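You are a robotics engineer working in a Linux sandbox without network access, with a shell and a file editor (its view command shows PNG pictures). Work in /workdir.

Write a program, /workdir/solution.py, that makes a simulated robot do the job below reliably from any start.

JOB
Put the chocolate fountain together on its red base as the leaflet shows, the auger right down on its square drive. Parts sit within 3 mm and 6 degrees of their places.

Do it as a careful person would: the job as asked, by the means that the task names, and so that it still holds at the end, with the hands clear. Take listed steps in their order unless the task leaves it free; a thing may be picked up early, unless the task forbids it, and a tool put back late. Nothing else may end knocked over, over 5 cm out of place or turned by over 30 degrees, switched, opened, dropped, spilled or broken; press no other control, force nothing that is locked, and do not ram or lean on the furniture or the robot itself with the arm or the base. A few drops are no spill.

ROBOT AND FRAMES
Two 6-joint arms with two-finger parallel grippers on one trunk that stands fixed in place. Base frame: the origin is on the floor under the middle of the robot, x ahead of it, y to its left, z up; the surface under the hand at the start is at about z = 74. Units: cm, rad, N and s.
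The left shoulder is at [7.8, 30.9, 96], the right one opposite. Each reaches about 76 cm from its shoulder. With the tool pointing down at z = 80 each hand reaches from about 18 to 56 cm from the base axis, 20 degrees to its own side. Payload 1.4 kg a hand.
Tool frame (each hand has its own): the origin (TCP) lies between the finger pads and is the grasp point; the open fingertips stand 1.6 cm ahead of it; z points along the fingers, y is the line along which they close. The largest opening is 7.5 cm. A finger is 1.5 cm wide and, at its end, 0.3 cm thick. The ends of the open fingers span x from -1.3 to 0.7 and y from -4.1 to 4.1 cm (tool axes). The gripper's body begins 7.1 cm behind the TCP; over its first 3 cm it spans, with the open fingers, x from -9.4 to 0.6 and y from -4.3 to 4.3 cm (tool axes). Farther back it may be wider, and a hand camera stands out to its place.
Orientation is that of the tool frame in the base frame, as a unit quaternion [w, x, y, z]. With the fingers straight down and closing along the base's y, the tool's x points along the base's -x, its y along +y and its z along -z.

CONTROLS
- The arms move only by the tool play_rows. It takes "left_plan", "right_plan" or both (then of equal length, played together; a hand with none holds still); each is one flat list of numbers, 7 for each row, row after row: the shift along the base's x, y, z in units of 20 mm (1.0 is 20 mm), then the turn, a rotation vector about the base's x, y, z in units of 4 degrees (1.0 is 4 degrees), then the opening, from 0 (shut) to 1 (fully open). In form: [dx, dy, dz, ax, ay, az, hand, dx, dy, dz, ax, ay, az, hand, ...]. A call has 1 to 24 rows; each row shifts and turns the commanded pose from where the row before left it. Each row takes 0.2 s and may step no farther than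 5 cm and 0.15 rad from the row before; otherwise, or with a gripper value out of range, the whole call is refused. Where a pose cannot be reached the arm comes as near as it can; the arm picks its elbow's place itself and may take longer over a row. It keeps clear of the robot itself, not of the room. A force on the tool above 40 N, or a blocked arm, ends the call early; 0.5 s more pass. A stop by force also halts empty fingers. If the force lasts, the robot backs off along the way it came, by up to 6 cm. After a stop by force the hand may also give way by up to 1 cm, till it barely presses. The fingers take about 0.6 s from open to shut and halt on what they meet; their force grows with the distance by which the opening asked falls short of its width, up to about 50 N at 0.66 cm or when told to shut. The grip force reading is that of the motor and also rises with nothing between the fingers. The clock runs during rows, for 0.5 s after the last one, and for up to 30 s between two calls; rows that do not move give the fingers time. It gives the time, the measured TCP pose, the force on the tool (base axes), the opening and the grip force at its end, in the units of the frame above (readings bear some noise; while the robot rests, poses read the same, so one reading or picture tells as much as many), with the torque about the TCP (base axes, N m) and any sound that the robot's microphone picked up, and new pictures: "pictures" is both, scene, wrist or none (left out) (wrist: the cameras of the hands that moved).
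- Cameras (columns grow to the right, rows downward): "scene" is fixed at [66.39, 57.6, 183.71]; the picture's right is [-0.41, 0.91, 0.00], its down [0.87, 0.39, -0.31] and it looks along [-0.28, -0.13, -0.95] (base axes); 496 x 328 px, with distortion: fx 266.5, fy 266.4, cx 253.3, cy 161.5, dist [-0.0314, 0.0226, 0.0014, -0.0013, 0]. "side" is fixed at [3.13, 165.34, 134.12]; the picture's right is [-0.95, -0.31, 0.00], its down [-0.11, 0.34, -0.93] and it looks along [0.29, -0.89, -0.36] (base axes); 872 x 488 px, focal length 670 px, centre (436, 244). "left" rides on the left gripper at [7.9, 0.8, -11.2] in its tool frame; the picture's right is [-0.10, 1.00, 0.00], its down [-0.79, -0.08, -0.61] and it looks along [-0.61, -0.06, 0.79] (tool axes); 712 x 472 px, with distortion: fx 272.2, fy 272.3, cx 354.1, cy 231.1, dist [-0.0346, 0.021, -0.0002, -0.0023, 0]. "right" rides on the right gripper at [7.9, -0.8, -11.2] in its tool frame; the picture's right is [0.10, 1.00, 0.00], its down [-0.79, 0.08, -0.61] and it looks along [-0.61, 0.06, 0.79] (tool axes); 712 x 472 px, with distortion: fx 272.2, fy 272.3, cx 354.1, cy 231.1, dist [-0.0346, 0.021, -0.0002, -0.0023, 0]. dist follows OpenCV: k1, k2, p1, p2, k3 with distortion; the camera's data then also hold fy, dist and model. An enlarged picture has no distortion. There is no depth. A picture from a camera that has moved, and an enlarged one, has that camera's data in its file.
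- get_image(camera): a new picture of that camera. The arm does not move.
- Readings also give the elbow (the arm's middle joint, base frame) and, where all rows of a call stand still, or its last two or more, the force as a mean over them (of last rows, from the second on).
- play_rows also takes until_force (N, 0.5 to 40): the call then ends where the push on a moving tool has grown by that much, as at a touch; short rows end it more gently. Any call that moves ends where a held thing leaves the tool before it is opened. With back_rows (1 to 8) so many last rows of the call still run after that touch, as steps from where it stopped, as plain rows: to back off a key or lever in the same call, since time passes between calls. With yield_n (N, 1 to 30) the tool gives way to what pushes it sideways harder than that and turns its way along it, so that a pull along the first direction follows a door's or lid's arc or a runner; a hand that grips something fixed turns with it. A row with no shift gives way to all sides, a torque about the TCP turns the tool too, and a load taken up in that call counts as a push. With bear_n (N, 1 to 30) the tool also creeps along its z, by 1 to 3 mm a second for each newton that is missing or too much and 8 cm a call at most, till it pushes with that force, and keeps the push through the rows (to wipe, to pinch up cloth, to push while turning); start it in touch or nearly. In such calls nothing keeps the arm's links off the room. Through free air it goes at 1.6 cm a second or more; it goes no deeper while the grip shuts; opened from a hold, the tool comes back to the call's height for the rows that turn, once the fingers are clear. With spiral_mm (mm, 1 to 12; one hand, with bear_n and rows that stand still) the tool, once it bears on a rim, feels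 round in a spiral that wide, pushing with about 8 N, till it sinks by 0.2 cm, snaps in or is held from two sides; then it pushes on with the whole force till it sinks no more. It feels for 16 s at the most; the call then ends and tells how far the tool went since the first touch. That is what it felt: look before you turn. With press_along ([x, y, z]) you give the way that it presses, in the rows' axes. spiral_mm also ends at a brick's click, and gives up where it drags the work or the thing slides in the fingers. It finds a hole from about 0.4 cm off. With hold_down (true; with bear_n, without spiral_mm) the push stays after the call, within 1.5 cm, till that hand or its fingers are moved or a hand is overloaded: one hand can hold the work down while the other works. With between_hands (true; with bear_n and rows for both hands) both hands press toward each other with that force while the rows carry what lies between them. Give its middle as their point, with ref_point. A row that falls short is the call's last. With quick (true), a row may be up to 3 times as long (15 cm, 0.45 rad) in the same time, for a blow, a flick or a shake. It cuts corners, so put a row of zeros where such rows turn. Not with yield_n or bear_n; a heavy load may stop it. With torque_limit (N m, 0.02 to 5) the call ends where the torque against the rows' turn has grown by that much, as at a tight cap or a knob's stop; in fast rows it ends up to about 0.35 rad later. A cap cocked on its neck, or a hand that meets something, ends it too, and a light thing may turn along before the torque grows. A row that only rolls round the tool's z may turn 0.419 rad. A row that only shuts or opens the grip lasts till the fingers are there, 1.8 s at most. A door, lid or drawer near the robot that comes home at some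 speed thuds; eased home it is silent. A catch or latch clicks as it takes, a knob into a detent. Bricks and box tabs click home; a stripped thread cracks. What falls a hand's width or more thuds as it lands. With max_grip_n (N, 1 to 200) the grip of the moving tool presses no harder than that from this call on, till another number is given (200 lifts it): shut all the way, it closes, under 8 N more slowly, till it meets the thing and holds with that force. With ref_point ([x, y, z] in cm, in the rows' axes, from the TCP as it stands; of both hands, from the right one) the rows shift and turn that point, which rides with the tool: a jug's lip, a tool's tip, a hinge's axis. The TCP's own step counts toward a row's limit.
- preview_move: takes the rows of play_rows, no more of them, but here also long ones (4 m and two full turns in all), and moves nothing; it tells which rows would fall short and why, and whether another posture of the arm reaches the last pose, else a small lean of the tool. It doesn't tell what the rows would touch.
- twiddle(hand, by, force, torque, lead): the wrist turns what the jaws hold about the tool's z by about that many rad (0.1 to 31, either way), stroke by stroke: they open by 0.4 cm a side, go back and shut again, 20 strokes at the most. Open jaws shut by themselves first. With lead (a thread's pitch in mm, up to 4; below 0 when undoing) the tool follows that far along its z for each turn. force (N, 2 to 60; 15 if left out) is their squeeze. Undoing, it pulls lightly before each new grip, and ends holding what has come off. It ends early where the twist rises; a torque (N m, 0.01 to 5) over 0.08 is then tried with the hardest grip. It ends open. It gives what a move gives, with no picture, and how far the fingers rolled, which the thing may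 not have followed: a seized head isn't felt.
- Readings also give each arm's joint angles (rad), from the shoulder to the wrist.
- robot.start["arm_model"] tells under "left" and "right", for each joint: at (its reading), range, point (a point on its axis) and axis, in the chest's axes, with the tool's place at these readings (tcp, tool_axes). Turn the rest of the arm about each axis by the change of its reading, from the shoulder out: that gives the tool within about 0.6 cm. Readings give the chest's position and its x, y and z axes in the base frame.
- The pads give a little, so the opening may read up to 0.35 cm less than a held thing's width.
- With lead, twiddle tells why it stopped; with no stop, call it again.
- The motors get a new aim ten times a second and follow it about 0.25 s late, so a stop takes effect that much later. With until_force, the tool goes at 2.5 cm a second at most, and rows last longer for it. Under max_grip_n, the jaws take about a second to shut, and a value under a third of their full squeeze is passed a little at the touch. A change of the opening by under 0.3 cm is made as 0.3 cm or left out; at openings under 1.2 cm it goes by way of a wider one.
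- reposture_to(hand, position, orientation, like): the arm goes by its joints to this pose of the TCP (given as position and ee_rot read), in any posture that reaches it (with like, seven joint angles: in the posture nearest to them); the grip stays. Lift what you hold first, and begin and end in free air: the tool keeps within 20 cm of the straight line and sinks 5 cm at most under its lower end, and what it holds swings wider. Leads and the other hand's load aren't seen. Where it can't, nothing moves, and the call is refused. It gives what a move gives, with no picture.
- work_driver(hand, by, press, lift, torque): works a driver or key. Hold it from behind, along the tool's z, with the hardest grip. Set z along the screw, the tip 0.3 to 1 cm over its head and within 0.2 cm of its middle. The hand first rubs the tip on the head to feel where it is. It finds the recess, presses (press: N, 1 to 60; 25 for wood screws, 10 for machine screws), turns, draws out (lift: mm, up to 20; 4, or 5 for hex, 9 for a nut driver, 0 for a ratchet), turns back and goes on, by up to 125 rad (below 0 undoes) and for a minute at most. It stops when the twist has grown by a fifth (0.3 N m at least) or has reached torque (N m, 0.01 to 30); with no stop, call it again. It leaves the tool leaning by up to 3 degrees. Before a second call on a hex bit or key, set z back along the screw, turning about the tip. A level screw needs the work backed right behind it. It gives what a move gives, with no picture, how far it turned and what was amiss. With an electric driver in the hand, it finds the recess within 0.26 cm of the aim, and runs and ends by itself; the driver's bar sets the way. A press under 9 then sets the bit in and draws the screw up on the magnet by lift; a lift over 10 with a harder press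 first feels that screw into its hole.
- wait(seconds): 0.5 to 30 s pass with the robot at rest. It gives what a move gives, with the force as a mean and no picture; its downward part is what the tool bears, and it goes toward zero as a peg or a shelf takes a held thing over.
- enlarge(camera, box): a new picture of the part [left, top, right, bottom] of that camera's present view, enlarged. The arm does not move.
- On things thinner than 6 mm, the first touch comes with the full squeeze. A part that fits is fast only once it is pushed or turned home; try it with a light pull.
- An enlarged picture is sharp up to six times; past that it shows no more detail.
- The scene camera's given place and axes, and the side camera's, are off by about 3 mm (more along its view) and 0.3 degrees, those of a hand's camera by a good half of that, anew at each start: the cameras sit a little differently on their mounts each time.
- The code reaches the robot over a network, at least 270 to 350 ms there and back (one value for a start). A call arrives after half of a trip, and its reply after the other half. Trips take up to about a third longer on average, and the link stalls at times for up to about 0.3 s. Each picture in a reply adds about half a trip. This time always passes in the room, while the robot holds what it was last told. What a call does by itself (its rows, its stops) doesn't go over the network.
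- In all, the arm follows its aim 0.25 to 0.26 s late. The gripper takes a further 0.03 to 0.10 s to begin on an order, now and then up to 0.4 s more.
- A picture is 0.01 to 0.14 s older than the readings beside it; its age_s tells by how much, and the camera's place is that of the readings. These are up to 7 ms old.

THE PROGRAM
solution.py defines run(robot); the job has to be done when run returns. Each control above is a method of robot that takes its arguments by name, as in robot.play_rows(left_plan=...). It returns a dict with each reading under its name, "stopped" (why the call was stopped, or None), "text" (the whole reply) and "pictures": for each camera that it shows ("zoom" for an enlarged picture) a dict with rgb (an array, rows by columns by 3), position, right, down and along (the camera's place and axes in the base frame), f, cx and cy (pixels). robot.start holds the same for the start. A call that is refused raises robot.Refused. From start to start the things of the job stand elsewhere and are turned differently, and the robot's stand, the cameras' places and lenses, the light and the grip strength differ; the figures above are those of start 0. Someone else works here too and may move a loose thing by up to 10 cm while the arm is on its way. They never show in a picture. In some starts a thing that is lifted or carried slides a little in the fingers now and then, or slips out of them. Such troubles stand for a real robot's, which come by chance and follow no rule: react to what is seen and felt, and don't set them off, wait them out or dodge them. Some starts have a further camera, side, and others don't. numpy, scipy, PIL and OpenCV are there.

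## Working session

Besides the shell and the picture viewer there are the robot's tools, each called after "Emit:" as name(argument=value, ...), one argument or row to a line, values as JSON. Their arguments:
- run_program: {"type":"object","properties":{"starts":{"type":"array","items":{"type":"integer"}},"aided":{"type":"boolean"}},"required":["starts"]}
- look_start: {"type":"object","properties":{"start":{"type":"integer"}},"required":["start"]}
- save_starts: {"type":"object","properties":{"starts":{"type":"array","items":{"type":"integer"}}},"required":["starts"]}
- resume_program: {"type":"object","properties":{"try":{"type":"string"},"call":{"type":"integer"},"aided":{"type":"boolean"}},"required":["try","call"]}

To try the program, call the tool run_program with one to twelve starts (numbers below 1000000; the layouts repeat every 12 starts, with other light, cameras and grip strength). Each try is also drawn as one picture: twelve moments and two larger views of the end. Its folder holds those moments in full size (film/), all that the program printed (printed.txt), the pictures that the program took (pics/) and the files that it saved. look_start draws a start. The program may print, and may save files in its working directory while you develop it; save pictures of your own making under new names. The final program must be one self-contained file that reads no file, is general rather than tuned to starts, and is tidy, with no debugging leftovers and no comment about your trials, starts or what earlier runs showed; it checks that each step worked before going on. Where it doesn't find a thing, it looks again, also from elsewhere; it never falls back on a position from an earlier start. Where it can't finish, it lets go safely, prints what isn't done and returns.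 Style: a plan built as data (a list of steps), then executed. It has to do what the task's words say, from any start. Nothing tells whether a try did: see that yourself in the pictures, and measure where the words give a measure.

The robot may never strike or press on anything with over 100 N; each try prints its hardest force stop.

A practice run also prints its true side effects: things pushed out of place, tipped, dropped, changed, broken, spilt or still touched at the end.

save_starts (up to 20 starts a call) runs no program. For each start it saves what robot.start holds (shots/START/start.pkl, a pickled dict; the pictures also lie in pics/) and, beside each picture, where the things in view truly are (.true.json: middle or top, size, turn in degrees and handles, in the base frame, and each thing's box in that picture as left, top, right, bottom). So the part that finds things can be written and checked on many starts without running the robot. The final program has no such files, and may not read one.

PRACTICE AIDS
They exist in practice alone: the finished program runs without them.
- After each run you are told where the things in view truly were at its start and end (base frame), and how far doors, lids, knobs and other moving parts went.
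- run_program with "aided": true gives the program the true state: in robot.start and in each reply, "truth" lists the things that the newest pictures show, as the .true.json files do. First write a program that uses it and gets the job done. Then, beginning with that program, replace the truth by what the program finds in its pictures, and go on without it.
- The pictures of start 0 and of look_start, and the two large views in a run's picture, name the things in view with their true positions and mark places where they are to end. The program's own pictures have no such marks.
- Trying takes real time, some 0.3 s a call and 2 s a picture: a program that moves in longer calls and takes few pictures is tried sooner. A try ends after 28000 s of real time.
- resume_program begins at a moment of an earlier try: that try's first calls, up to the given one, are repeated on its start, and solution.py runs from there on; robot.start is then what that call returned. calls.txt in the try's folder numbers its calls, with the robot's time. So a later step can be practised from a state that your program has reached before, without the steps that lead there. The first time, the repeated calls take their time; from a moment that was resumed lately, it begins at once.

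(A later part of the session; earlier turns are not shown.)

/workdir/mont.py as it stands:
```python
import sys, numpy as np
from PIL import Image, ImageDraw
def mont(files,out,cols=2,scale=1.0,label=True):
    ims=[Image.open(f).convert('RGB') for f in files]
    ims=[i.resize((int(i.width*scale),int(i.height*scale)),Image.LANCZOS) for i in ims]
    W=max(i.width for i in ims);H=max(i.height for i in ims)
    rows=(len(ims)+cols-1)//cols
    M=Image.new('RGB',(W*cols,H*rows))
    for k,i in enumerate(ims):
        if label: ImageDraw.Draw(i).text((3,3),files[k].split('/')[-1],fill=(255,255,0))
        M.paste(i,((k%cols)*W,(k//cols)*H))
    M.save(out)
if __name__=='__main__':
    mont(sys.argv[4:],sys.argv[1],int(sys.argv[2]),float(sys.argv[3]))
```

View /workdir/pics/m1.png

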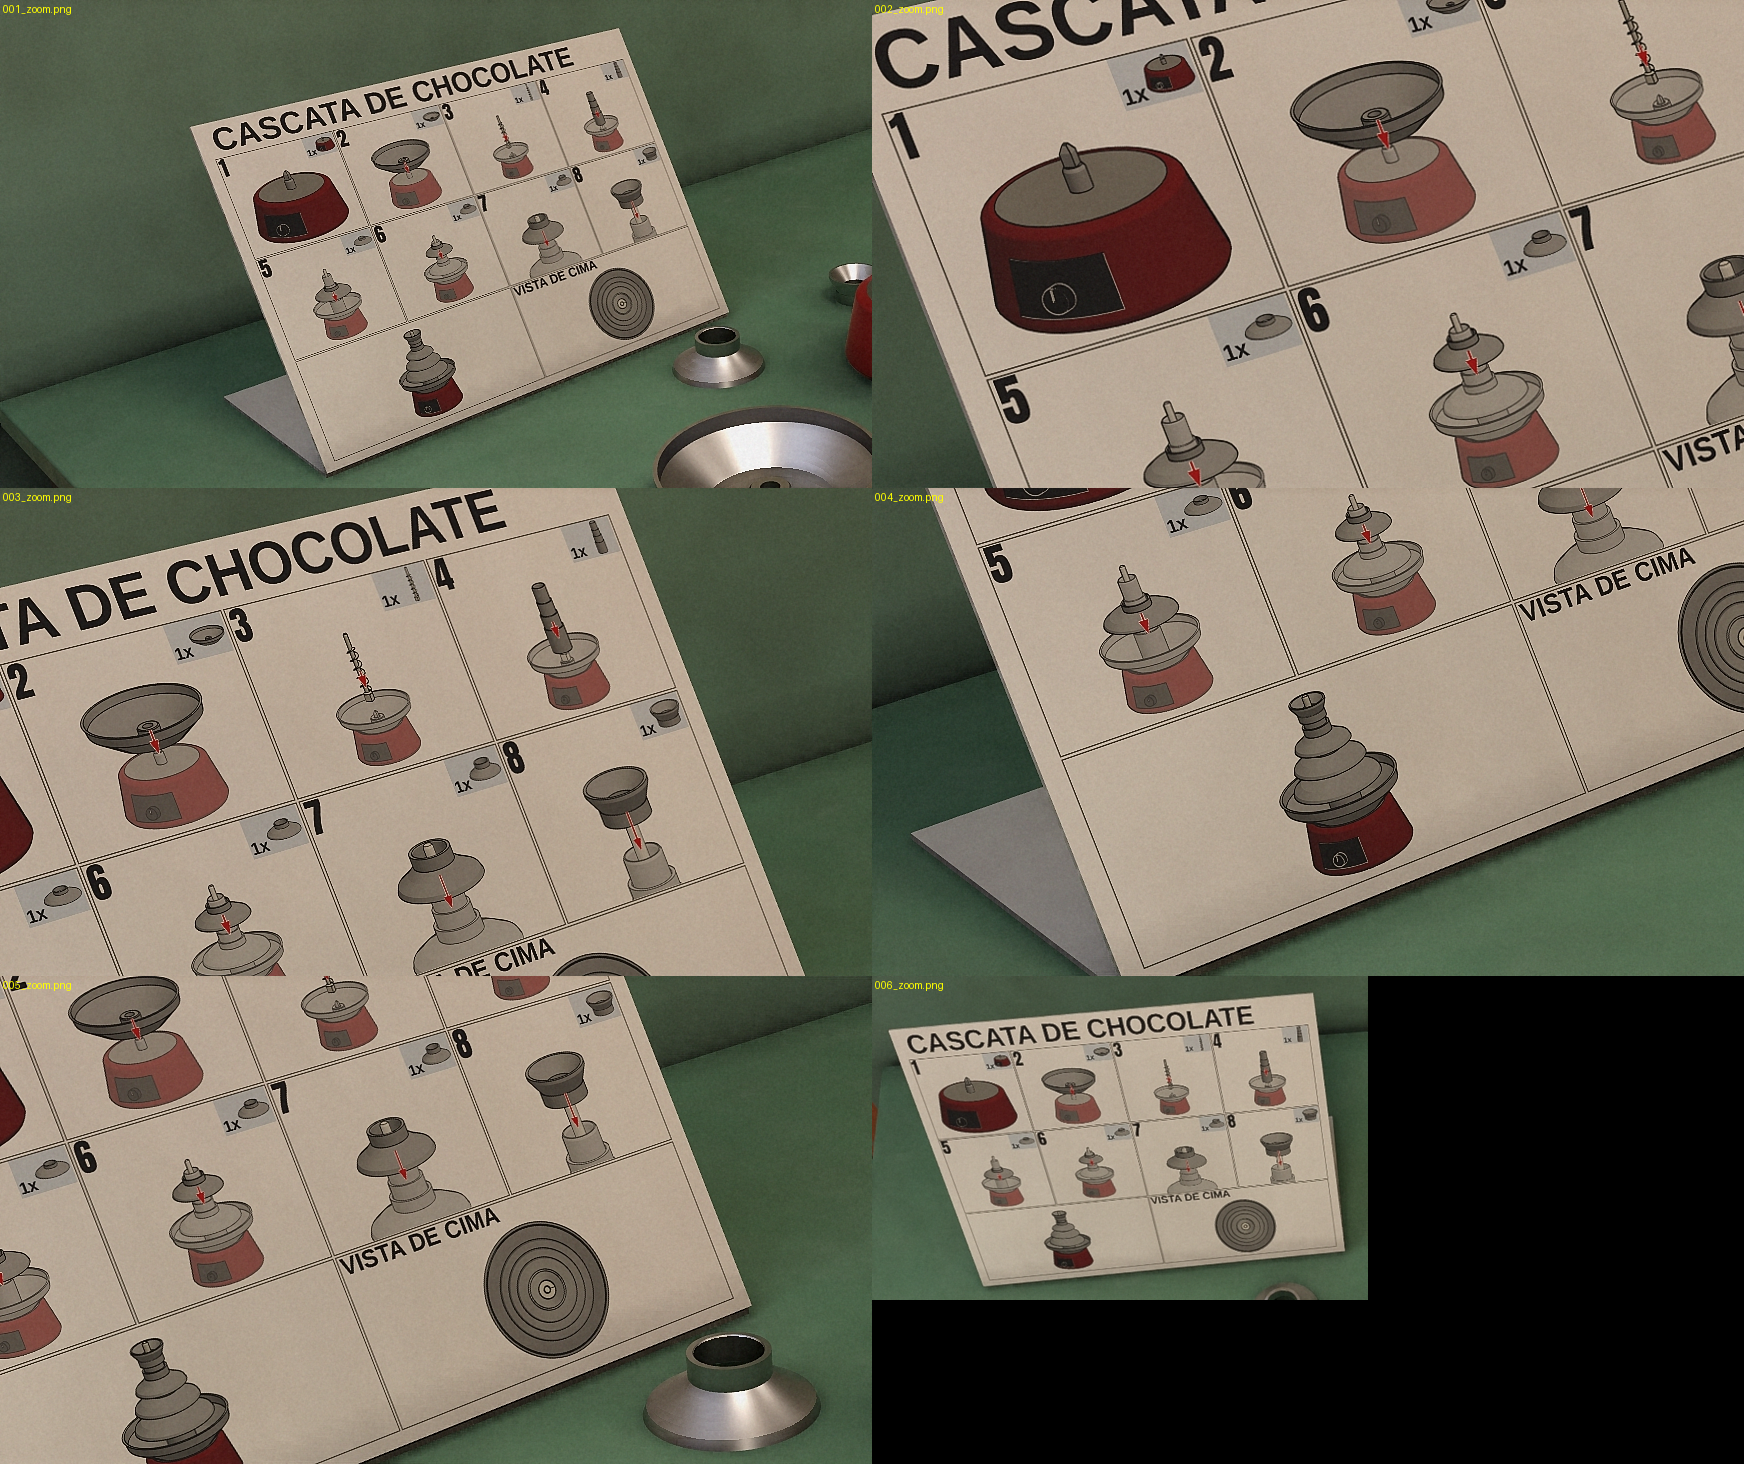

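View /workdir/pics/m2.png

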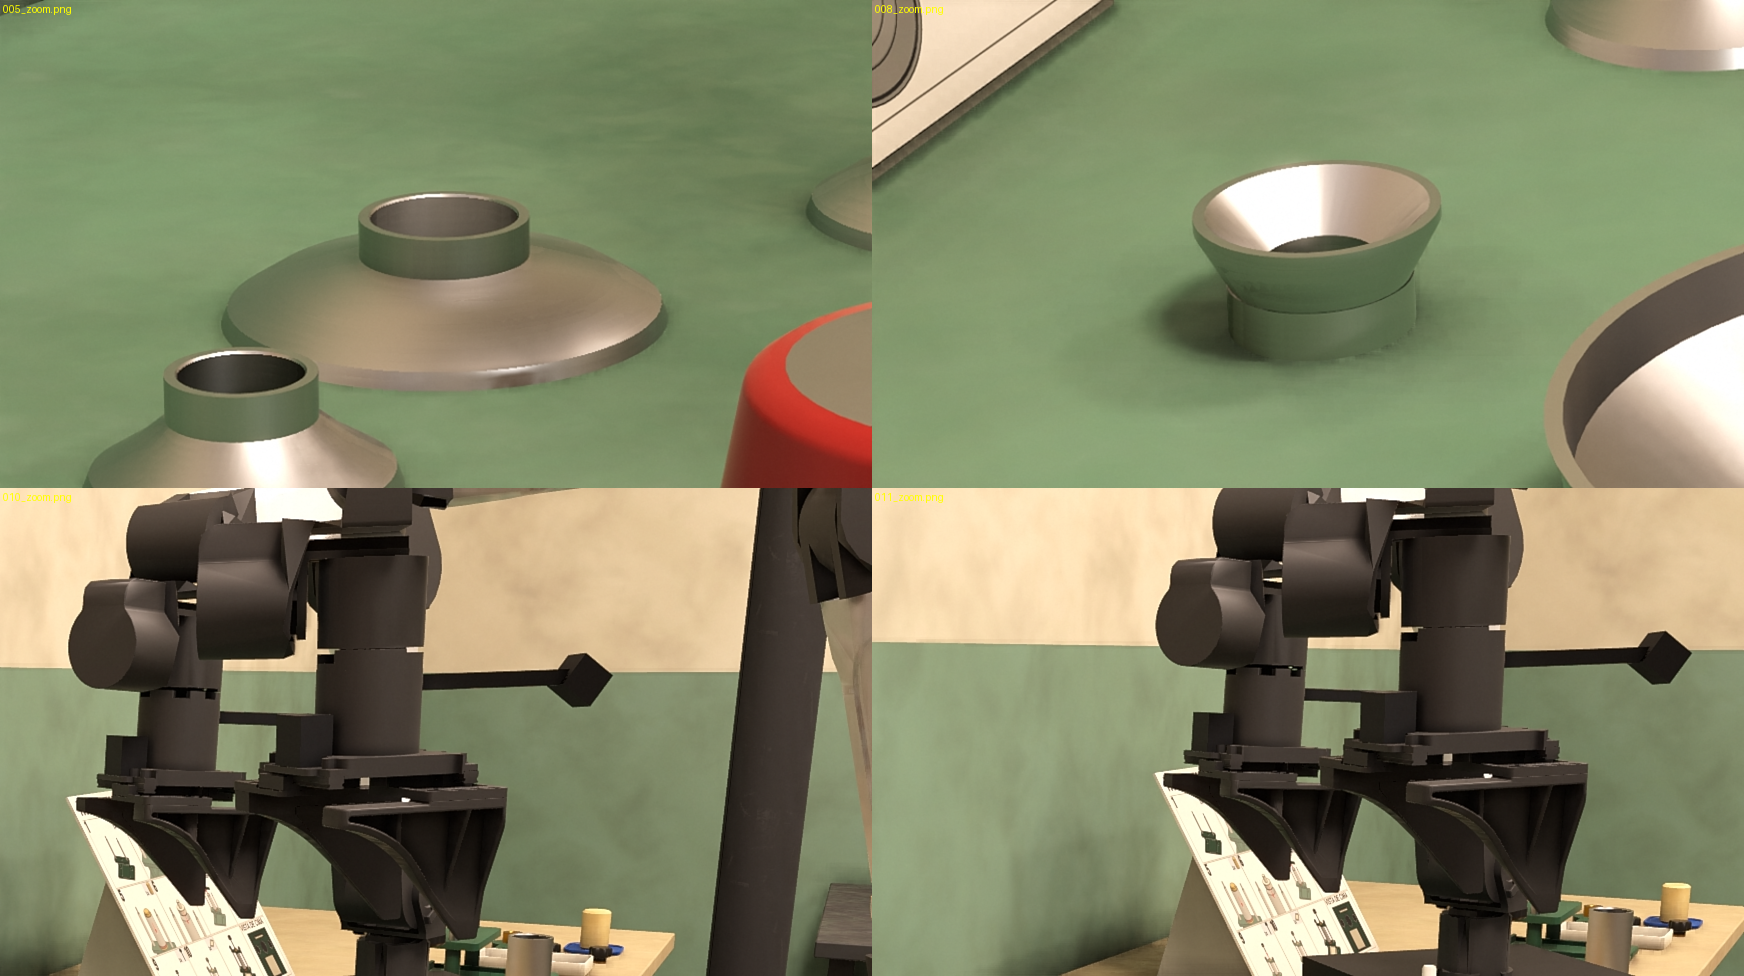

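```bash
cd /workdir/runs/006_start8/pics; ls; cat ../calls.txt; ls ../../006_start2/pics;  python3 /workdir/mont.py /workdir/pics/m1.png 2 1 $(ls *zoom.png | sed -n '1p;3p;12p;13p')
```

```text
000_left.json
000_left.png
000_right.json
000_right.png
000_scene.json
000_scene.png
000_side.json
000_side.png
001_zoom.json
001_zoom.png
002_zoom.json
002_zoom.png
003_zoom.json
003_zoom.png
004_zoom.json
004_zoom.png
005_zoom.json
005_zoom.png
006_zoom.json
006_zoom.png
007_zoom.json
007_zoom.png
008_zoom.json
008_zoom.png
009_zoom.json
009_zoom.png
010_zoom.json
010_zoom.png
012_zoom.json
012_zoom.png
013_zoom.json
013_zoom.png
014_zoom.json
014_zoom.png
1 0.2 s enlarge
2 0.7 s enlarge
3 1.3 s enlarge
4 1.9 s enlarge
5 2.4 s enlarge
6 2.9 s enlarge
7 3.5 s enlarge
8 4.0 s enlarge
9 4.6 s enlarge
10 5.2 s enlarge
11 5.7 s enlarge
12 6.2 s enlarge
13 6.7 s enlarge
000_left.json
000_left.png
000_right.json
000_right.png
000_scene.json
000_scene.png
000_side.json
000_side.png
001_zoom.json
001_zoom.png
002_zoom.json
002_zoom.png
003_zoom.json
003_zoom.png
004_zoom.json
004_zoom.png
005_zoom.json
005_zoom.png
006_zoom.json
006_zoom.png
007_zoom.json
007_zoom.png
008_zoom.json
008_zoom.png
009_zoom.json
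009_zoom.png
010_zoom.json
010_zoom.png
011_zoom.json
011_zoom.png
012_zoom.json
012_zoom.png
014_zoom.json
014_zoom.png
```

View /workdir/pics/m1.png

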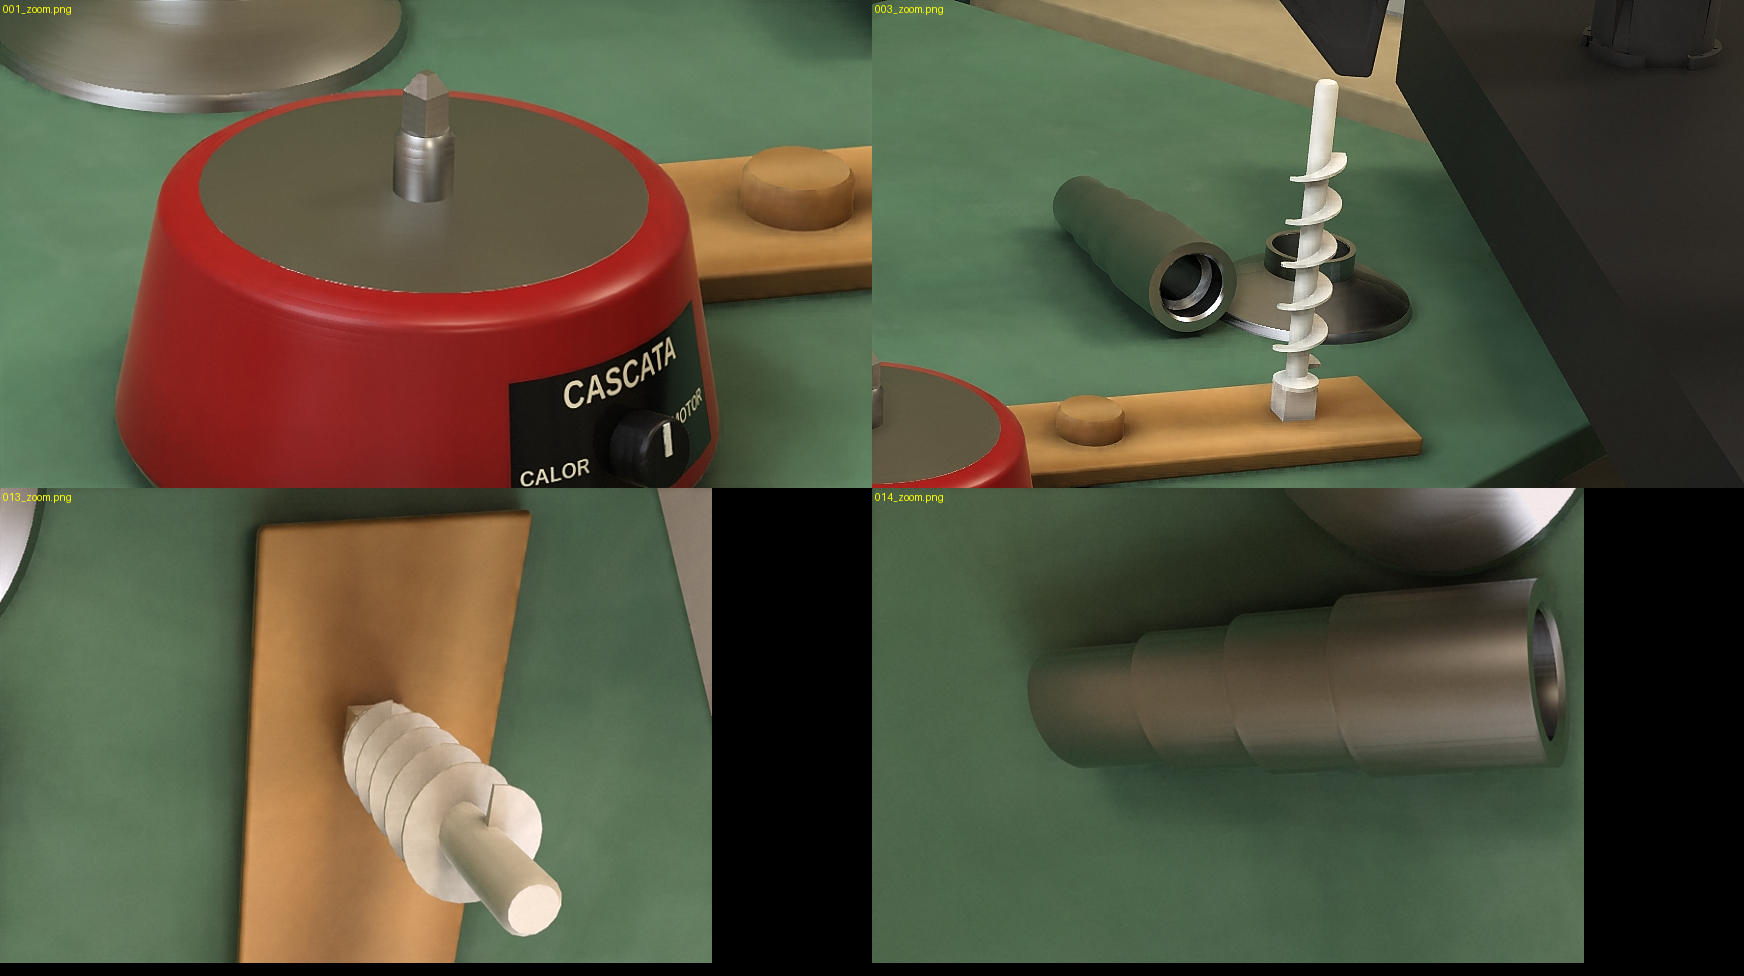

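```bash
mkdir -p /workdir/dev && cd /workdir/dev && cat > geo0.py <<'EOF'
"""dev: profile measurement"""
import numpy as np, cv2, json
from PIL import Image
def load(path):
    d=json.load(open(path.replace('.png','.json'))); d['rgb']=np.array(Image.open(path).convert('RGB')); return d
class Cam:
    def __init__(s,p):
        s.C=np.array(p['position'],float); R=np.array([p['right'],p['down'],p['along']],float)
        u,_,vt=np.linalg.svd(R); s.R=u@vt; s.f=p['f']; s.c=np.array([p['cx'],p['cy']])-0.5; s.rgb=p['rgb']
    def proj(s,X):
        q=(X-s.C)@s.R.T; return s.c+s.f*q[...,:2]/q[...,2:]
def circ(xy,r,z,n=120):
    a=np.linspace(0,2*np.pi,n,endpoint=False); return np.stack([xy[0]+r*np.cos(a),xy[1]+r*np.sin(a),np.full(n,z)],1)
def grid_crop(path,box,k,out):
    im=load(path)['rgb']; x0,y0,x1,y1=box
    c=im[y0:y1,x0:x1].astype(np.float32)/255
    c=(c**0.75*255).astype(np.uint8)
    c=cv2.resize(c,None,fx=k,fy=k,interpolation=cv2.INTER_CUBIC)
    for x in range((x0+19)//20*20,x1,20):
        cv2.line(c,((x-x0)*k,0),((x-x0)*k,8),(255,255,0)); cv2.putText(c,str(x),((x-x0)*k-12,20),0,0.35,(255,255,0))
    for y in range((y0+19)//20*20,y1,20):
        cv2.line(c,(0,(y-y0)*k),(8,(y-y0)*k),(255,255,0)); cv2.putText(c,str(y),(10,(y-y0)*k+4),0,0.35,(255,255,0))
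    Image.fromarray(c).save(out)
EOF
python3 - <<'EOF'
import sys; sys.path.insert(0,'/workdir/dev')
from geo0 import *
for f,P in [('003_start1/pics/007',(30.4,72.4,76)),('003_start1/pics/008',(39.4,45.4,81)),('003_start1/pics/008',(26.4,44.2,82)),('006_start8/pics/001',(46.9,8.8,81)),('006_start8/pics/003',(27.2,-6.2,83)),('006_start2/pics/008',(76.1,10.3,75)),('006_start2/pics/005',(55.5,-18.7,75))]:
    c=Cam(load(f'/workdir/runs/{f}_zoom.png')); d=np.array(P)-c.C
    print(f,c.proj(np.array(P,float)).round(1),'px/cm',(c.f/(d@c.R[2])).round(2),'elev',np.degrees(np.arcsin(-d[2]/np.linalg.norm(d))).round(1))
EOF
```

```text
003_start1/pics/007 [438.8 255.7] px/cm 29.81 elev 31.6
003_start1/pics/008 [379.9 172. ] px/cm 24.0 elev 24.7
003_start1/pics/008 [637.4 236.9] px/cm 25.42 elev 25.7
006_start8/pics/001 [438.9 181.3] px/cm 40.15 elev 26.0
006_start8/pics/003 [436.4 248.7] px/cm 21.78 elev 21.5
006_start2/pics/008 [438.  260.4] px/cm 45.34 elev 23.7
006_start2/pics/005 [438.9 267.2] px/cm 33.48 elev 17.8
```

```bash
cd /workdir/dev && cat > meas.py <<'EOF'
import sys
from geo0 import *
from scipy.optimize import least_squares
from scipy.ndimage import map_coordinates
# profile: closed loop, counter-clockwise in (r,z); third entry: crease visible
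P=dict(
 bowl=[(0.82,0,0),(5.3,0,1),(8.97,2.75,1),(8.97,4.1,1),(8.62,4.1,1),(8.62,2.75,1),(5.24,0.35,1),(1.66,0.35,1),(1.66,1.75,1),(1.5,1.9,1),(0.82,1.9,1)],
 base=[(0,0,0),(7.3,0,0),(7.3,0.4,0),(7.7,0.5,0),(7.7,1.0,0),(6.65,6.1,0),(6.4,6.7,0),(6.0,6.95,0),(5.6,7.0,1),(0.75,7.0,1),(0.75,8.55,0),(0.6,8.7,0),(0,8.7,0)],
 tower=[(1.85,0,1),(2.4,0,1),(2.4,5.4,1),(2.13,5.5,0),(2.13,8.7,1),(1.88,8.8,0),(1.88,12,1),(1.63,12.1,0),(1.63,15.3,0),(1.55,15.4,1),(1.42,15.4,1),(1.42,1.8,0),(1.72,1.6,0),(1.72,0.15,0)],
 large=[(6.4,0,0),(6.7,0,1),(6.5,0.45,1),(4.6,1.4,0),(2.57,1.85,1),(2.57,3.2,1),(2.25,3.2,1),(2.25,1.6,0)],
 middle=[(5.2,0,0),(5.5,0,1),(5.3,0.45,1),(3.9,1.3,0),(2.32,1.85,1),(2.32,3.2,1),(2.0,3.2,1),(2.0,1.6,0)],
 small=[(4.0,0,0),(4.3,0,1),(4.15,0.45,1),(3.1,1.25,0),(2.07,1.85,1),(2.07,3.2,1),(1.75,3.2,1),(1.75,1.6,0)],
 crown=[(1.75,0,0),(2.07,0,1),(2.07,1.1,1),(2.72,2.7,1),(2.45,2.7,1),(1.3,1.3,1),(1.3,1.1,0),(1.75,1.1,0)])
def hidden(prof,O,Q):
    r0,z0=prof[:,0],prof[:,1]; r1,z1=np.roll(r0,-1),np.roll(z0,-1)
    D=O-Q; L=np.linalg.norm(D,axis=1,keepdims=True); D=D/L
    nr,nz=(z1-z0),-(r1-r0); k=nr*r0+nz*z0
    A=(D[:,0]**2+D[:,1]**2)[:,None];B=(D[:,0]*Q[:,0]+D[:,1]*Q[:,1])[:,None];Cc=(Q[:,0]**2+Q[:,1]**2)[:,None]
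    u=k-nz*Q[:,2:3]; v=-nz*D[:,2:3]
    a=nr**2*A-v*v;b=nr**2*B-u*v;c=nr**2*Cc-u*u
    disc=b*b-a*c; ok=disc>-1e-9; s=np.sqrt(np.maximum(disc,0)); a=np.where(abs(a)<1e-12,1e-12,a)
    h=np.zeros(len(Q),bool)
    for sg in(-1,1):
        t=(-b+sg*s)/a; r=np.sqrt(np.maximum(A*t*t+2*B*t+Cc,0)); z=Q[:,2:3]+t*D[:,2:3]
        l2=(r1-r0)**2+(z1-z0)**2; w=((r-r0)*(r1-r0)+(z-z0)*(z1-z0))/l2
        h|=(ok&(t>0.08)&(w>=0)&(w<=1)&(abs(nr*r+nz*z-k)<1e-3)).any(1)
    return h
def samples(prof,O,step=0.25):
    S=[]
    for i,(r,z,f) in enumerate(prof):
        if f:
            n=max(24,int(2*np.pi*r/step)); S+=[(i,0,a) for a in np.linspace(0,2*np.pi,n,endpoint=False)]
        r1,z1,_=prof[(i+1)%len(prof)]; nr,nz=z1-z,-(r1-r); rho=np.hypot(*O[:2])
        if nr>1e-6:
            c=(nr*r+nz*(z-O[2]))/(nr*rho)
            if abs(c)<1:
                n=max(1,int(np.hypot(nr,nz)/0.12))
                for sg in(-1,1): S+=[(i,(j+.5)/n,np.arctan2(O[1],O[0])+sg*np.arccos(c)) for j in range(n)]
    return np.array(S)
def pts(prof,S):
    i=S[:,0].astype(int); j=(i+1)%len(prof); w=S[:,1]; a=S[:,2]
    r=prof[i,0]*(1-w)+prof[j,0]*w; z=prof[i,1]*(1-w)+prof[j,1]*w
    Q=np.stack([r*np.cos(a),r*np.sin(a),z],1); dr=prof[j,0]-prof[i,0]; dz=prof[j,1]-prof[i,1]
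    T=np.where((w==0)[:,None],np.stack([-np.sin(a),np.cos(a),0*a],1),np.stack([dr*np.cos(a),dr*np.sin(a),dz],1))
    return Q,T/np.linalg.norm(T,axis=1,keepdims=True)
def search(img,p,n,L):
    s=np.arange(-L,L+.01,0.25); t=np.stack([-n[:,1],n[:,0]],1); acc=0
    for o in(-2,-1,0,1,2):
        q=p[:,None]+s[None,:,None]*n[:,None]+o*t[:,None]
        acc=acc+cv2.remap(img,q[...,0].astype('f4'),q[...,1].astype('f4'),cv2.INTER_CUBIC)/5
    g=np.linalg.norm(acc[:,4:]-acc[:,:-4],axis=2); s=s[2:-2]
    pk=np.zeros_like(g); pk[:,1:-1]=g[:,1:-1]*((g[:,1:-1]>g[:,:-2])&(g[:,1:-1]>=g[:,2:]))
    sc=np.minimum(pk,12)*np.exp(-.5*(s/(L*.6))**2); k=sc.argmax(1); return s[k],pk[np.arange(len(k)),k]
def fit(name,views,free,out):
    prof=np.array(P[name],float); cams=[Cam(load(f'/workdir/runs/{f}_zoom.png')) for f,_ in views]; org=[np.array(o,float) for _,o in views]
    imgs=[cv2.GaussianBlur(c.rgb.astype('f4'),(0,0),0.8) for c in cams]; sh=np.zeros((len(cams),3))
    for v,c in enumerate(cams):
        S=samples(prof,c.C-org[v]);Q,T=pts(prof,S);m=~hidden(prof,c.C-org[v],Q);p=c.proj(Q[m]+org[v]);t=c.proj(Q[m]+org[v]+.01*T[m])-p;t/=np.linalg.norm(t,axis=1,keepdims=True)
        gx=cv2.Sobel(imgs[v],-1,1,0)/8;gy=cv2.Sobel(imgs[v],-1,0,1)/8;best=(-1,)
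        for dx in range(-40,41,1):
            for dy in range(-40,41,1):
                x=np.clip((p[:,0]+dx).round().astype(int),0,gx.shape[1]-1);y=np.clip((p[:,1]+dy).round().astype(int),0,gx.shape[0]-1)
                e=np.minimum(np.linalg.norm(gx[y,x]*t[:,1:]-gy[y,x]*t[:,:1],axis=1),6).sum()
                if e>best[0]:best=(e,dx,dy)
        sh[v,:2]=best[1:]
    def pr(v,X,s): 
        c=cams[v]; p0=c.proj(org[v]); return p0+(c.proj(X+org[v])-p0)*(1+s[2])+s[:2]
    p0=prof.copy()
    for L in (6,5,4,3,3,2.5):
        D=[]
        for v,c in enumerate(cams):
            S=samples(prof,c.C-org[v]);Q,T=pts(prof,S);m=~hidden(prof,c.C-org[v],Q);S=S[m];p=pr(v,Q[m],sh[v]);t=pr(v,Q[m]+.01*T[m],sh[v])-p;t/=np.linalg.norm(t,axis=1,keepdims=True)
            n=np.stack([t[:,1],-t[:,0]],1);d,g=search(imgs[v],p,n,L);k=g>2.5;D.append((S[k],p[k]+d[k,None]*n[k],n[k],np.minimum(g[k]/10,1)))
        def unp(x):
            q=p0.copy()
            for val,grp in zip(x,free):
                for (i,j) in grp:q[i,j]+=val
            return q,x[len(free):].reshape(-1,3)
        def res(x):
            q,s=unp(x);return np.concatenate([((pr(v,pts(q,D[v][0])[0],s[v])-D[v][1])*D[v][2]).sum(1)*D[v][3] for v in range(len(cams))]+[x[:len(free)]*2,s[:,2]*300])
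        x=least_squares(res,np.r_[np.zeros(len(free)),sh.ravel()],loss='cauchy',f_scale=0.6).x;prof,sh=unp(x)
    print(name,[tuple(float(round(a,2)) for a in r[:2]) for r in prof],sh.round(3).tolist())
    tiles=[]
    for v,c in enumerate(cams):
        S=samples(prof,c.C-org[v]);Q,T=pts(prof,S);m=~hidden(prof,c.C-org[v],Q);p=pr(v,Q[m],sh[v]);im=c.rgb.copy()
        for a in p:cv2.circle(im,tuple((a*16).astype(int)),10,(255,0,255),-1,cv2.LINE_AA,4)
        x0,y0=np.maximum(p.min(0).astype(int)-8,0);x1,y1=p.max(0).astype(int)+8;im=im[y0:y1,x0:x1];k=400/im.shape[0] if name!='tower' else 700/im.shape[0]
        tiles.append(cv2.resize(im,None,fx=k,fy=k,interpolation=cv2.INTER_CUBIC))
    return tiles
if __name__=='__main__':
    A,B,C='003_start1/pics/','006_start8/pics/','006_start2/pics/'
    T=[]
    T+=fit('bowl',[(A+'007',(30.4,72.4,74)),(B+'002',(65.7,29.3,74)),(C+'002',(64.5,26.2,74))],[[(1,0)],[(2,0),(3,0)],[(2,1)],[(4,0),(5,0)],[(5,1)],[(6,0)],[(6,1),(7,1)],[(7,0),(8,0)],[(8,1)],[(9,0)],[(9,1),(10,1)],[(10,0),(0,0)]],'')[1:2]
    T+=fit('base',[(A+'008',(39.4,45.4,74)),(B+'001',(46.9,8.8,74)),(C+'001',(48,9.7,74))],[[(4,0),(3,0)],[(5,0)],[(6,0)],[(8,0)],[(9,0),(10,0)]],'')[:1]
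    tf=[[(1,0)],[(2,0)],[(2,1)],[(3,1)],[(4,0),(5,0)],[(4,1)],[(6,0),(7,0)]]
    T+=fit('large',[(B+'005',(54.5,-17.1,74)),(C+'005',(55.5,-18.7,74))],tf,'')[1:]
    T+=fit('middle',[(A+'009',(43,4.1,74)),(C+'006',(36.3,-24.3,74))],tf,'')[:1]
    T+=fit('small',[(A+'010',(52.1,60.4,74)),(B+'007',(68.8,2.8,74)),(C+'007',(64.1,-6.4,74))],tf,'')[1:2]
    T+=fit('crown',[(B+'008',(79.8,19.3,74)),(C+'008',(76.1,10.3,74))],[[(1,0),(2,0)],[(2,1)],[(3,0)],[(4,0)],[(5,0),(6,0)],[(5,1)]],'')[1:]
    tw=fit('tower',[(A+'008',(26.4,44.2,74)),(C+'004',(29.9,-6.7,75))],[[(1,0),(2,0)],[(2,1),(3,1)],[(3,0),(4,0)],[(4,1),(5,1)],[(5,0),(6,0)],[(6,1),(7,1)],[(7,0),(8,0)],[(9,0)],[(10,0),(11,0)]],'')
    M=np.zeros((1200,2000,3),np.uint8)
    for k,t in enumerate(T): t=t[:400,:860]; M[k//2*400:k//2*400+t.shape[0],k%2*860:k%2*860+t.shape[1]]=t
    t=tw[0][:,:280];M[:t.shape[0],1720:1720+t.shape[1]]=t
    Image.fromarray(M).resize((1500,900),Image.LANCZOS).save('/workdir/pics/m1.png')
EOF
python3 meas.py
```

```text
bowl [(0.82, 0.0), (5.66, 0.0), (9.32, 2.82), (9.32, 4.1), (8.95, 4.1), (8.95, 2.66), (5.41, 0.23), (1.72, 0.23), (1.72, 1.53), (1.56, 1.69), (0.82, 1.69)] [[-9.893, 2.027, -0.04], [-5.564, 8.465, -0.037], [7.652, 9.706, -0.043]]
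base [(0.0, 0.0), (7.3, 0.0), (7.3, 0.4), (7.63, 0.5), (7.63, 1.0), (6.65, 6.1), (6.53, 6.7), (6.0, 6.95), (5.57, 7.0), (0.75, 7.0), (0.75, 8.55), (0.6, 8.7), (0.0, 8.7)] [[-14.571, 3.792, 0.002], [-16.162, 8.728, 0.004], [-11.206, 16.809, -0.001]]
large [(6.4, 0.0), (6.67, 0.0), (6.48, 0.5), (4.6, 1.67), (2.54, 1.99), (2.54, 3.2), (2.24, 3.2), (2.24, 1.6)] [[-3.38, 11.023, 0.005], [5.358, 18.19, -0.0]]
middle [(5.2, 0.0), (5.48, 0.0), (5.28, 0.5), (3.9, 1.37), (2.29, 1.98), (2.29, 3.2), (1.98, 3.2), (1.98, 1.6)] [[-5.269, 6.779, 0.002], [1.258, 18.136, -0.0]]
small [(4.0, 0.0), (4.29, 0.0), (4.09, 0.5), (3.1, 1.13), (2.04, 1.96), (2.04, 3.2), (1.74, 3.2), (1.74, 1.6)] [[-9.91, 7.733, 0.003], [-4.902, 11.947, 0.005], [7.172, 18.984, -0.001]]
crown [(1.75, 0.0), (2.05, 0.0), (2.05, 1.09), (2.7, 2.7), (2.45, 2.7), (1.25, 1.49), (1.25, 1.1), (1.75, 1.1)] [[-6.03, 13.382, 0.004], [10.387, 18.0, -0.003]]
tower [(1.85, 0.0), (2.39, 0.0), (2.39, 5.6), (2.15, 5.7), (2.15, 8.8), (1.89, 8.9), (1.89, 11.79), (1.65, 11.89), (1.65, 15.3), (1.44, 15.4), (1.44, 15.4), (1.44, 1.8), (1.72, 1.6), (1.72, 0.15)] [[-7.959, 7.436, -0.0], [0.016, 11.172, -0.001]]
```

View /workdir/pics/m1.png

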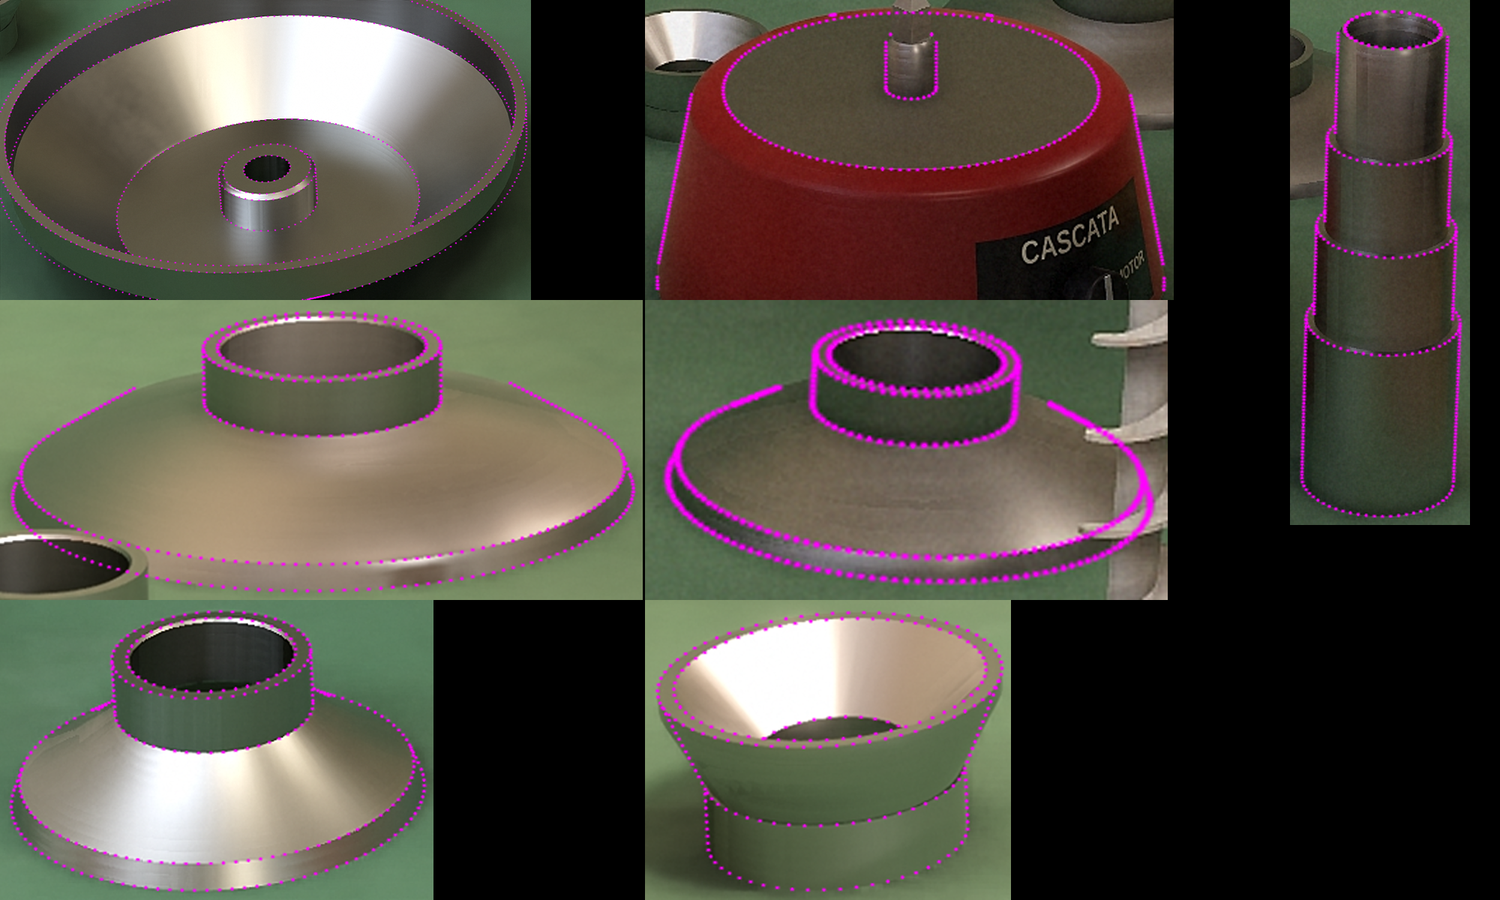

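```bash
cd /workdir/dev && python3 - <<'EOF'
from meas import *
A,B,C='003_start1/pics/','006_start8/pics/','006_start2/pics/'
fit('bowl',[(A+'007',(30.4,72.4,74)),(B+'002',(65.7,29.3,74)),(C+'002',(64.5,26.2,74))],[[(1,0)],[(2,1)],[(4,0),(5,0)],[(5,1)],[(6,0)],[(6,1),(7,1)],[(7,0),(8,0)],[(8,1)],[(9,0)],[(9,1),(10,1)],[(10,0),(0,0)]],'')
EOF
cat > kin0.py <<'EOF'
import numpy as np, pickle
from scipy.spatial.transform import Rotation as Rot
def rot(v):
    a=np.linalg.norm(v)
    if a<1e-12: return np.eye(3)
    k=np.array(v)/a; K=np.array([[0,-k[2],k[1]],[k[2],0,-k[0]],[-k[1],k[0],0]]); return np.eye(3)+np.sin(a)*K+(1-np.cos(a))*K@K
def log(R): return Rot.from_matrix(R).as_rotvec()
J=[0,1,3,4,5,6]
class Kin:
    def __init__(s,st,side):
        m=st['arm_model'][side]; A=np.array(st['chest axes']).T; o=np.array(st['chest position'])
        s.at=np.array(m['at'])[J]; s.rng=np.array(m['range'])[J]; s.pt=np.array(m['point'])[J]@A.T+o; s.ax=np.array(m['axis'])[J]@A.T; s.ax/=np.linalg.norm(s.ax,axis=1,keepdims=True)
        s.tcp=A@m['tcp']+o; s.R=A@np.array(m['tool_axes']).T
    def fk(s,q):
        R=np.eye(3);t=np.zeros(3);P=[];X=[]
        for i in range(6):
            P.append(R@s.pt[i]+t);X.append(R@s.ax[i]);r=rot(s.ax[i]*(q[i]-s.at[i]));t=R@(s.pt[i]-r@s.pt[i])+t;R=R@r
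        return R@s.tcp+t,R@s.R,np.array(P),np.array(X)
    def ik(s,p,R,q=None,n=60):
        q=s.at.copy() if q is None else q.copy()
        for _ in range(n):
            a,B,P,X=s.fk(q);e=np.r_[p-a,20*log(R@B.T)]
            if abs(e).max()<.01:break
            Jm=np.vstack([np.cross(X,a-P).T,20*X.T]);d=np.linalg.solve(Jm.T@Jm+1*np.eye(6),Jm.T@e);q=np.clip(q+d*min(1,.4/abs(d).max()),*s.rng.T)
        return q,np.linalg.norm(e)
def tool(az,tilt):
    "az: heading (0: camera toward -x), tilt>0: fingers point along heading"
    return rot([0,0,az])@rot([0,-tilt,0])@np.diag([-1.,1,-1])
if __name__=='__main__':
    st=pickle.load(open('../shots/0/start.pkl','rb'));K=Kin(st,'left')
    q=np.array([0,0,np.pi/2,0,np.pi/2,0]);a,R,P,X=K.fk(q);print(a.round(2),R.round(3),P.round(2),X.round(3),sep='\n')
    K2=Kin(st,'right');a,R,P,X=K2.fk(q);print(a.round(2),R.round(3),P.round(2),X.round(3),sep='\n')
    for z in (76,83,88,100,103,111):
      for tilt in (-30,0,15,30,45,60):
        out=[]
        for az in (0,45,90,115):
            ok=[]
            q=None
            for r in range(16,80,2):
                q0=np.array([0,0.4,1.3,1.0,1.57,0]);q,e=K.ik(np.array([6+r,30,z]),tool(np.radians(az),np.radians(tilt)),q0,30)
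                if e<.1: ok.append(r)
            out.append(f'az{az}: {ok[0]}-{ok[-1]}' if ok else f'az{az}: none ')
        print(z,tilt,*out,sep='  ')
EOF
time python3 kin0.py
```

```text
bowl [(0.79, 0.0), (5.23, 0.0), (8.97, 2.86), (8.97, 4.1), (8.61, 4.1), (8.61, 2.72), (5.2, 0.4), (1.65, 0.4), (1.65, 1.65), (1.5, 1.8), (0.79, 1.8)] [[-9.757, 6.374, -0.002], [-5.245, 15.471, 0.001], [7.7, 17.98, -0.005]]
[ 56.54  29.96 124.  ]
[[ 0.  0.  1.]
 [-0.  1. -0.]
 [-1. -0.  0.]]
[[  6.    29.98  91.9 ]
 [  8.    29.98  95.99]
 [  8.    29.98 122.39]
 [ 32.5   29.97 128.39]
 [ 39.91  29.97 132.34]
 [ 43.43  29.97 128.39]]
[[ 0.  0. -1.]
 [ 0.  1.  0.]
 [ 0.  1. -0.]
 [ 0.  1. -0.]
 [-0.  0.  1.]
 [-1.  0. -0.]]
[ 56.51 -30.04 123.98]
[[ 0.  0.  1.]
 [ 0.  1. -0.]
 [-1.  0.  0.]]
[[  5.98 -30.02  91.9 ]
 [  7.98 -30.02  95.99]
 [  7.98 -30.02 122.39]
 [ 32.48 -30.03 128.39]
 [ 39.88 -30.04 132.34]
 [ 43.41 -30.04 128.39]]
[[ 0.  0.  1.]
 [ 0.  1.  0.]
 [ 0.  1.  0.]
 [ 0.  1.  0.]
 [ 0.  0. -1.]
 [ 1. -0.  0.]]
76  -30  az0: 16-34  az45: 16-40  az90: 16-50  az115: 16-58
76  0  az0: 16-48  az45: 16-50  az90: 16-52  az115: 16-54
76  15  az0: 16-54  az45: 16-54  az90: 16-52  az115: 16-52
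76  30  az0: 20-60  az45: 16-58  az90: 16-52  az115: none 
76  45  az0: 26-66  az45: 18-62  az90: 24-50  az115: none 
76  60  az0: 32-72  az45: 16-66  az90: 46-48  az115: none 
83  -30  az0: 16-32  az45: 16-36  az90: 16-50  az115: 16-58
83  0  az0: 16-48  az45: 16-48  az90: 16-52  az115: 16-54
83  15  az0: 16-54  az45: 16-52  az90: 16-52  az115: 16-50
83  30  az0: 16-60  az45: 16-58  az90: 16-50  az115: none 
83  45  az0: 22-66  az45: 16-62  az90: 24-50  az115: none 
83  60  az0: 30-72  az45: 16-66  az90: 46-46  az115: none 
88  -30  az0: 16-28  az45: 16-34  az90: 16-48  az115: 16-56
88  0  az0: 16-46  az45: 16-46  az90: 16-50  az115: 16-52
88  15  az0: 16-52  az45: 16-52  az90: 16-50  az115: 16-48
88  30  az0: 16-58  az45: 16-56  az90: 16-48  az115: none 
88  45  az0: 16-66  az45: 16-60  az90: 24-46  az115: none 
88  60  az0: 24-70  az45: 16-66  az90: none   az115: none 
100  -30  az0: none   az45: none   az90: 18-36  az115: 16-50
100  0  az0: 16-34  az45: 16-36  az90: 16-38  az115: 16-40
100  15  az0: 16-46  az45: 16-44  az90: 16-38  az115: 24-28
100  30  az0: 16-54  az45: 16-50  az90: 22-34  az115: none 
100  45  az0: 16-60  az45: 16-56  az90: none   az115: none 
100  60  az0: 16-68  az45: 16-62  az90: none   az115: none 
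103  -30  az0: none   az45: none   az90: none   az115: 20-48
103  0  az0: 18-26  az45: 18-28  az90: 22-30  az115: 24-32
103  15  az0: 16-42  az45: 16-40  az90: none   az115: none 
103  30  az0: 16-52  az45: 16-48  az90: none   az115: none 
103  45  az0: 16-60  az45: 16-54  az90: none   az115: none 
103  60  az0: 16-66  az45: 18-60  az90: none   az115: none 
111  -30  az0: none   az45: none   az90: none   az115: none 
111  0  az0: none   az45: none   az90: none   az115: none 
111  15  az0: none   az45: none   az90: none   az115: none 
111  30  az0: 16-44  az45: 24-36  az90: none   az115: none 
111  45  az0: 16-52  az45: 20-48  az90: none   az115: none 
111  60  az0: 16-62  az45: 22-54  az90: none   az115: none 
real	0m22.659s
user	0m22.611s
sys	0m0.023s
```

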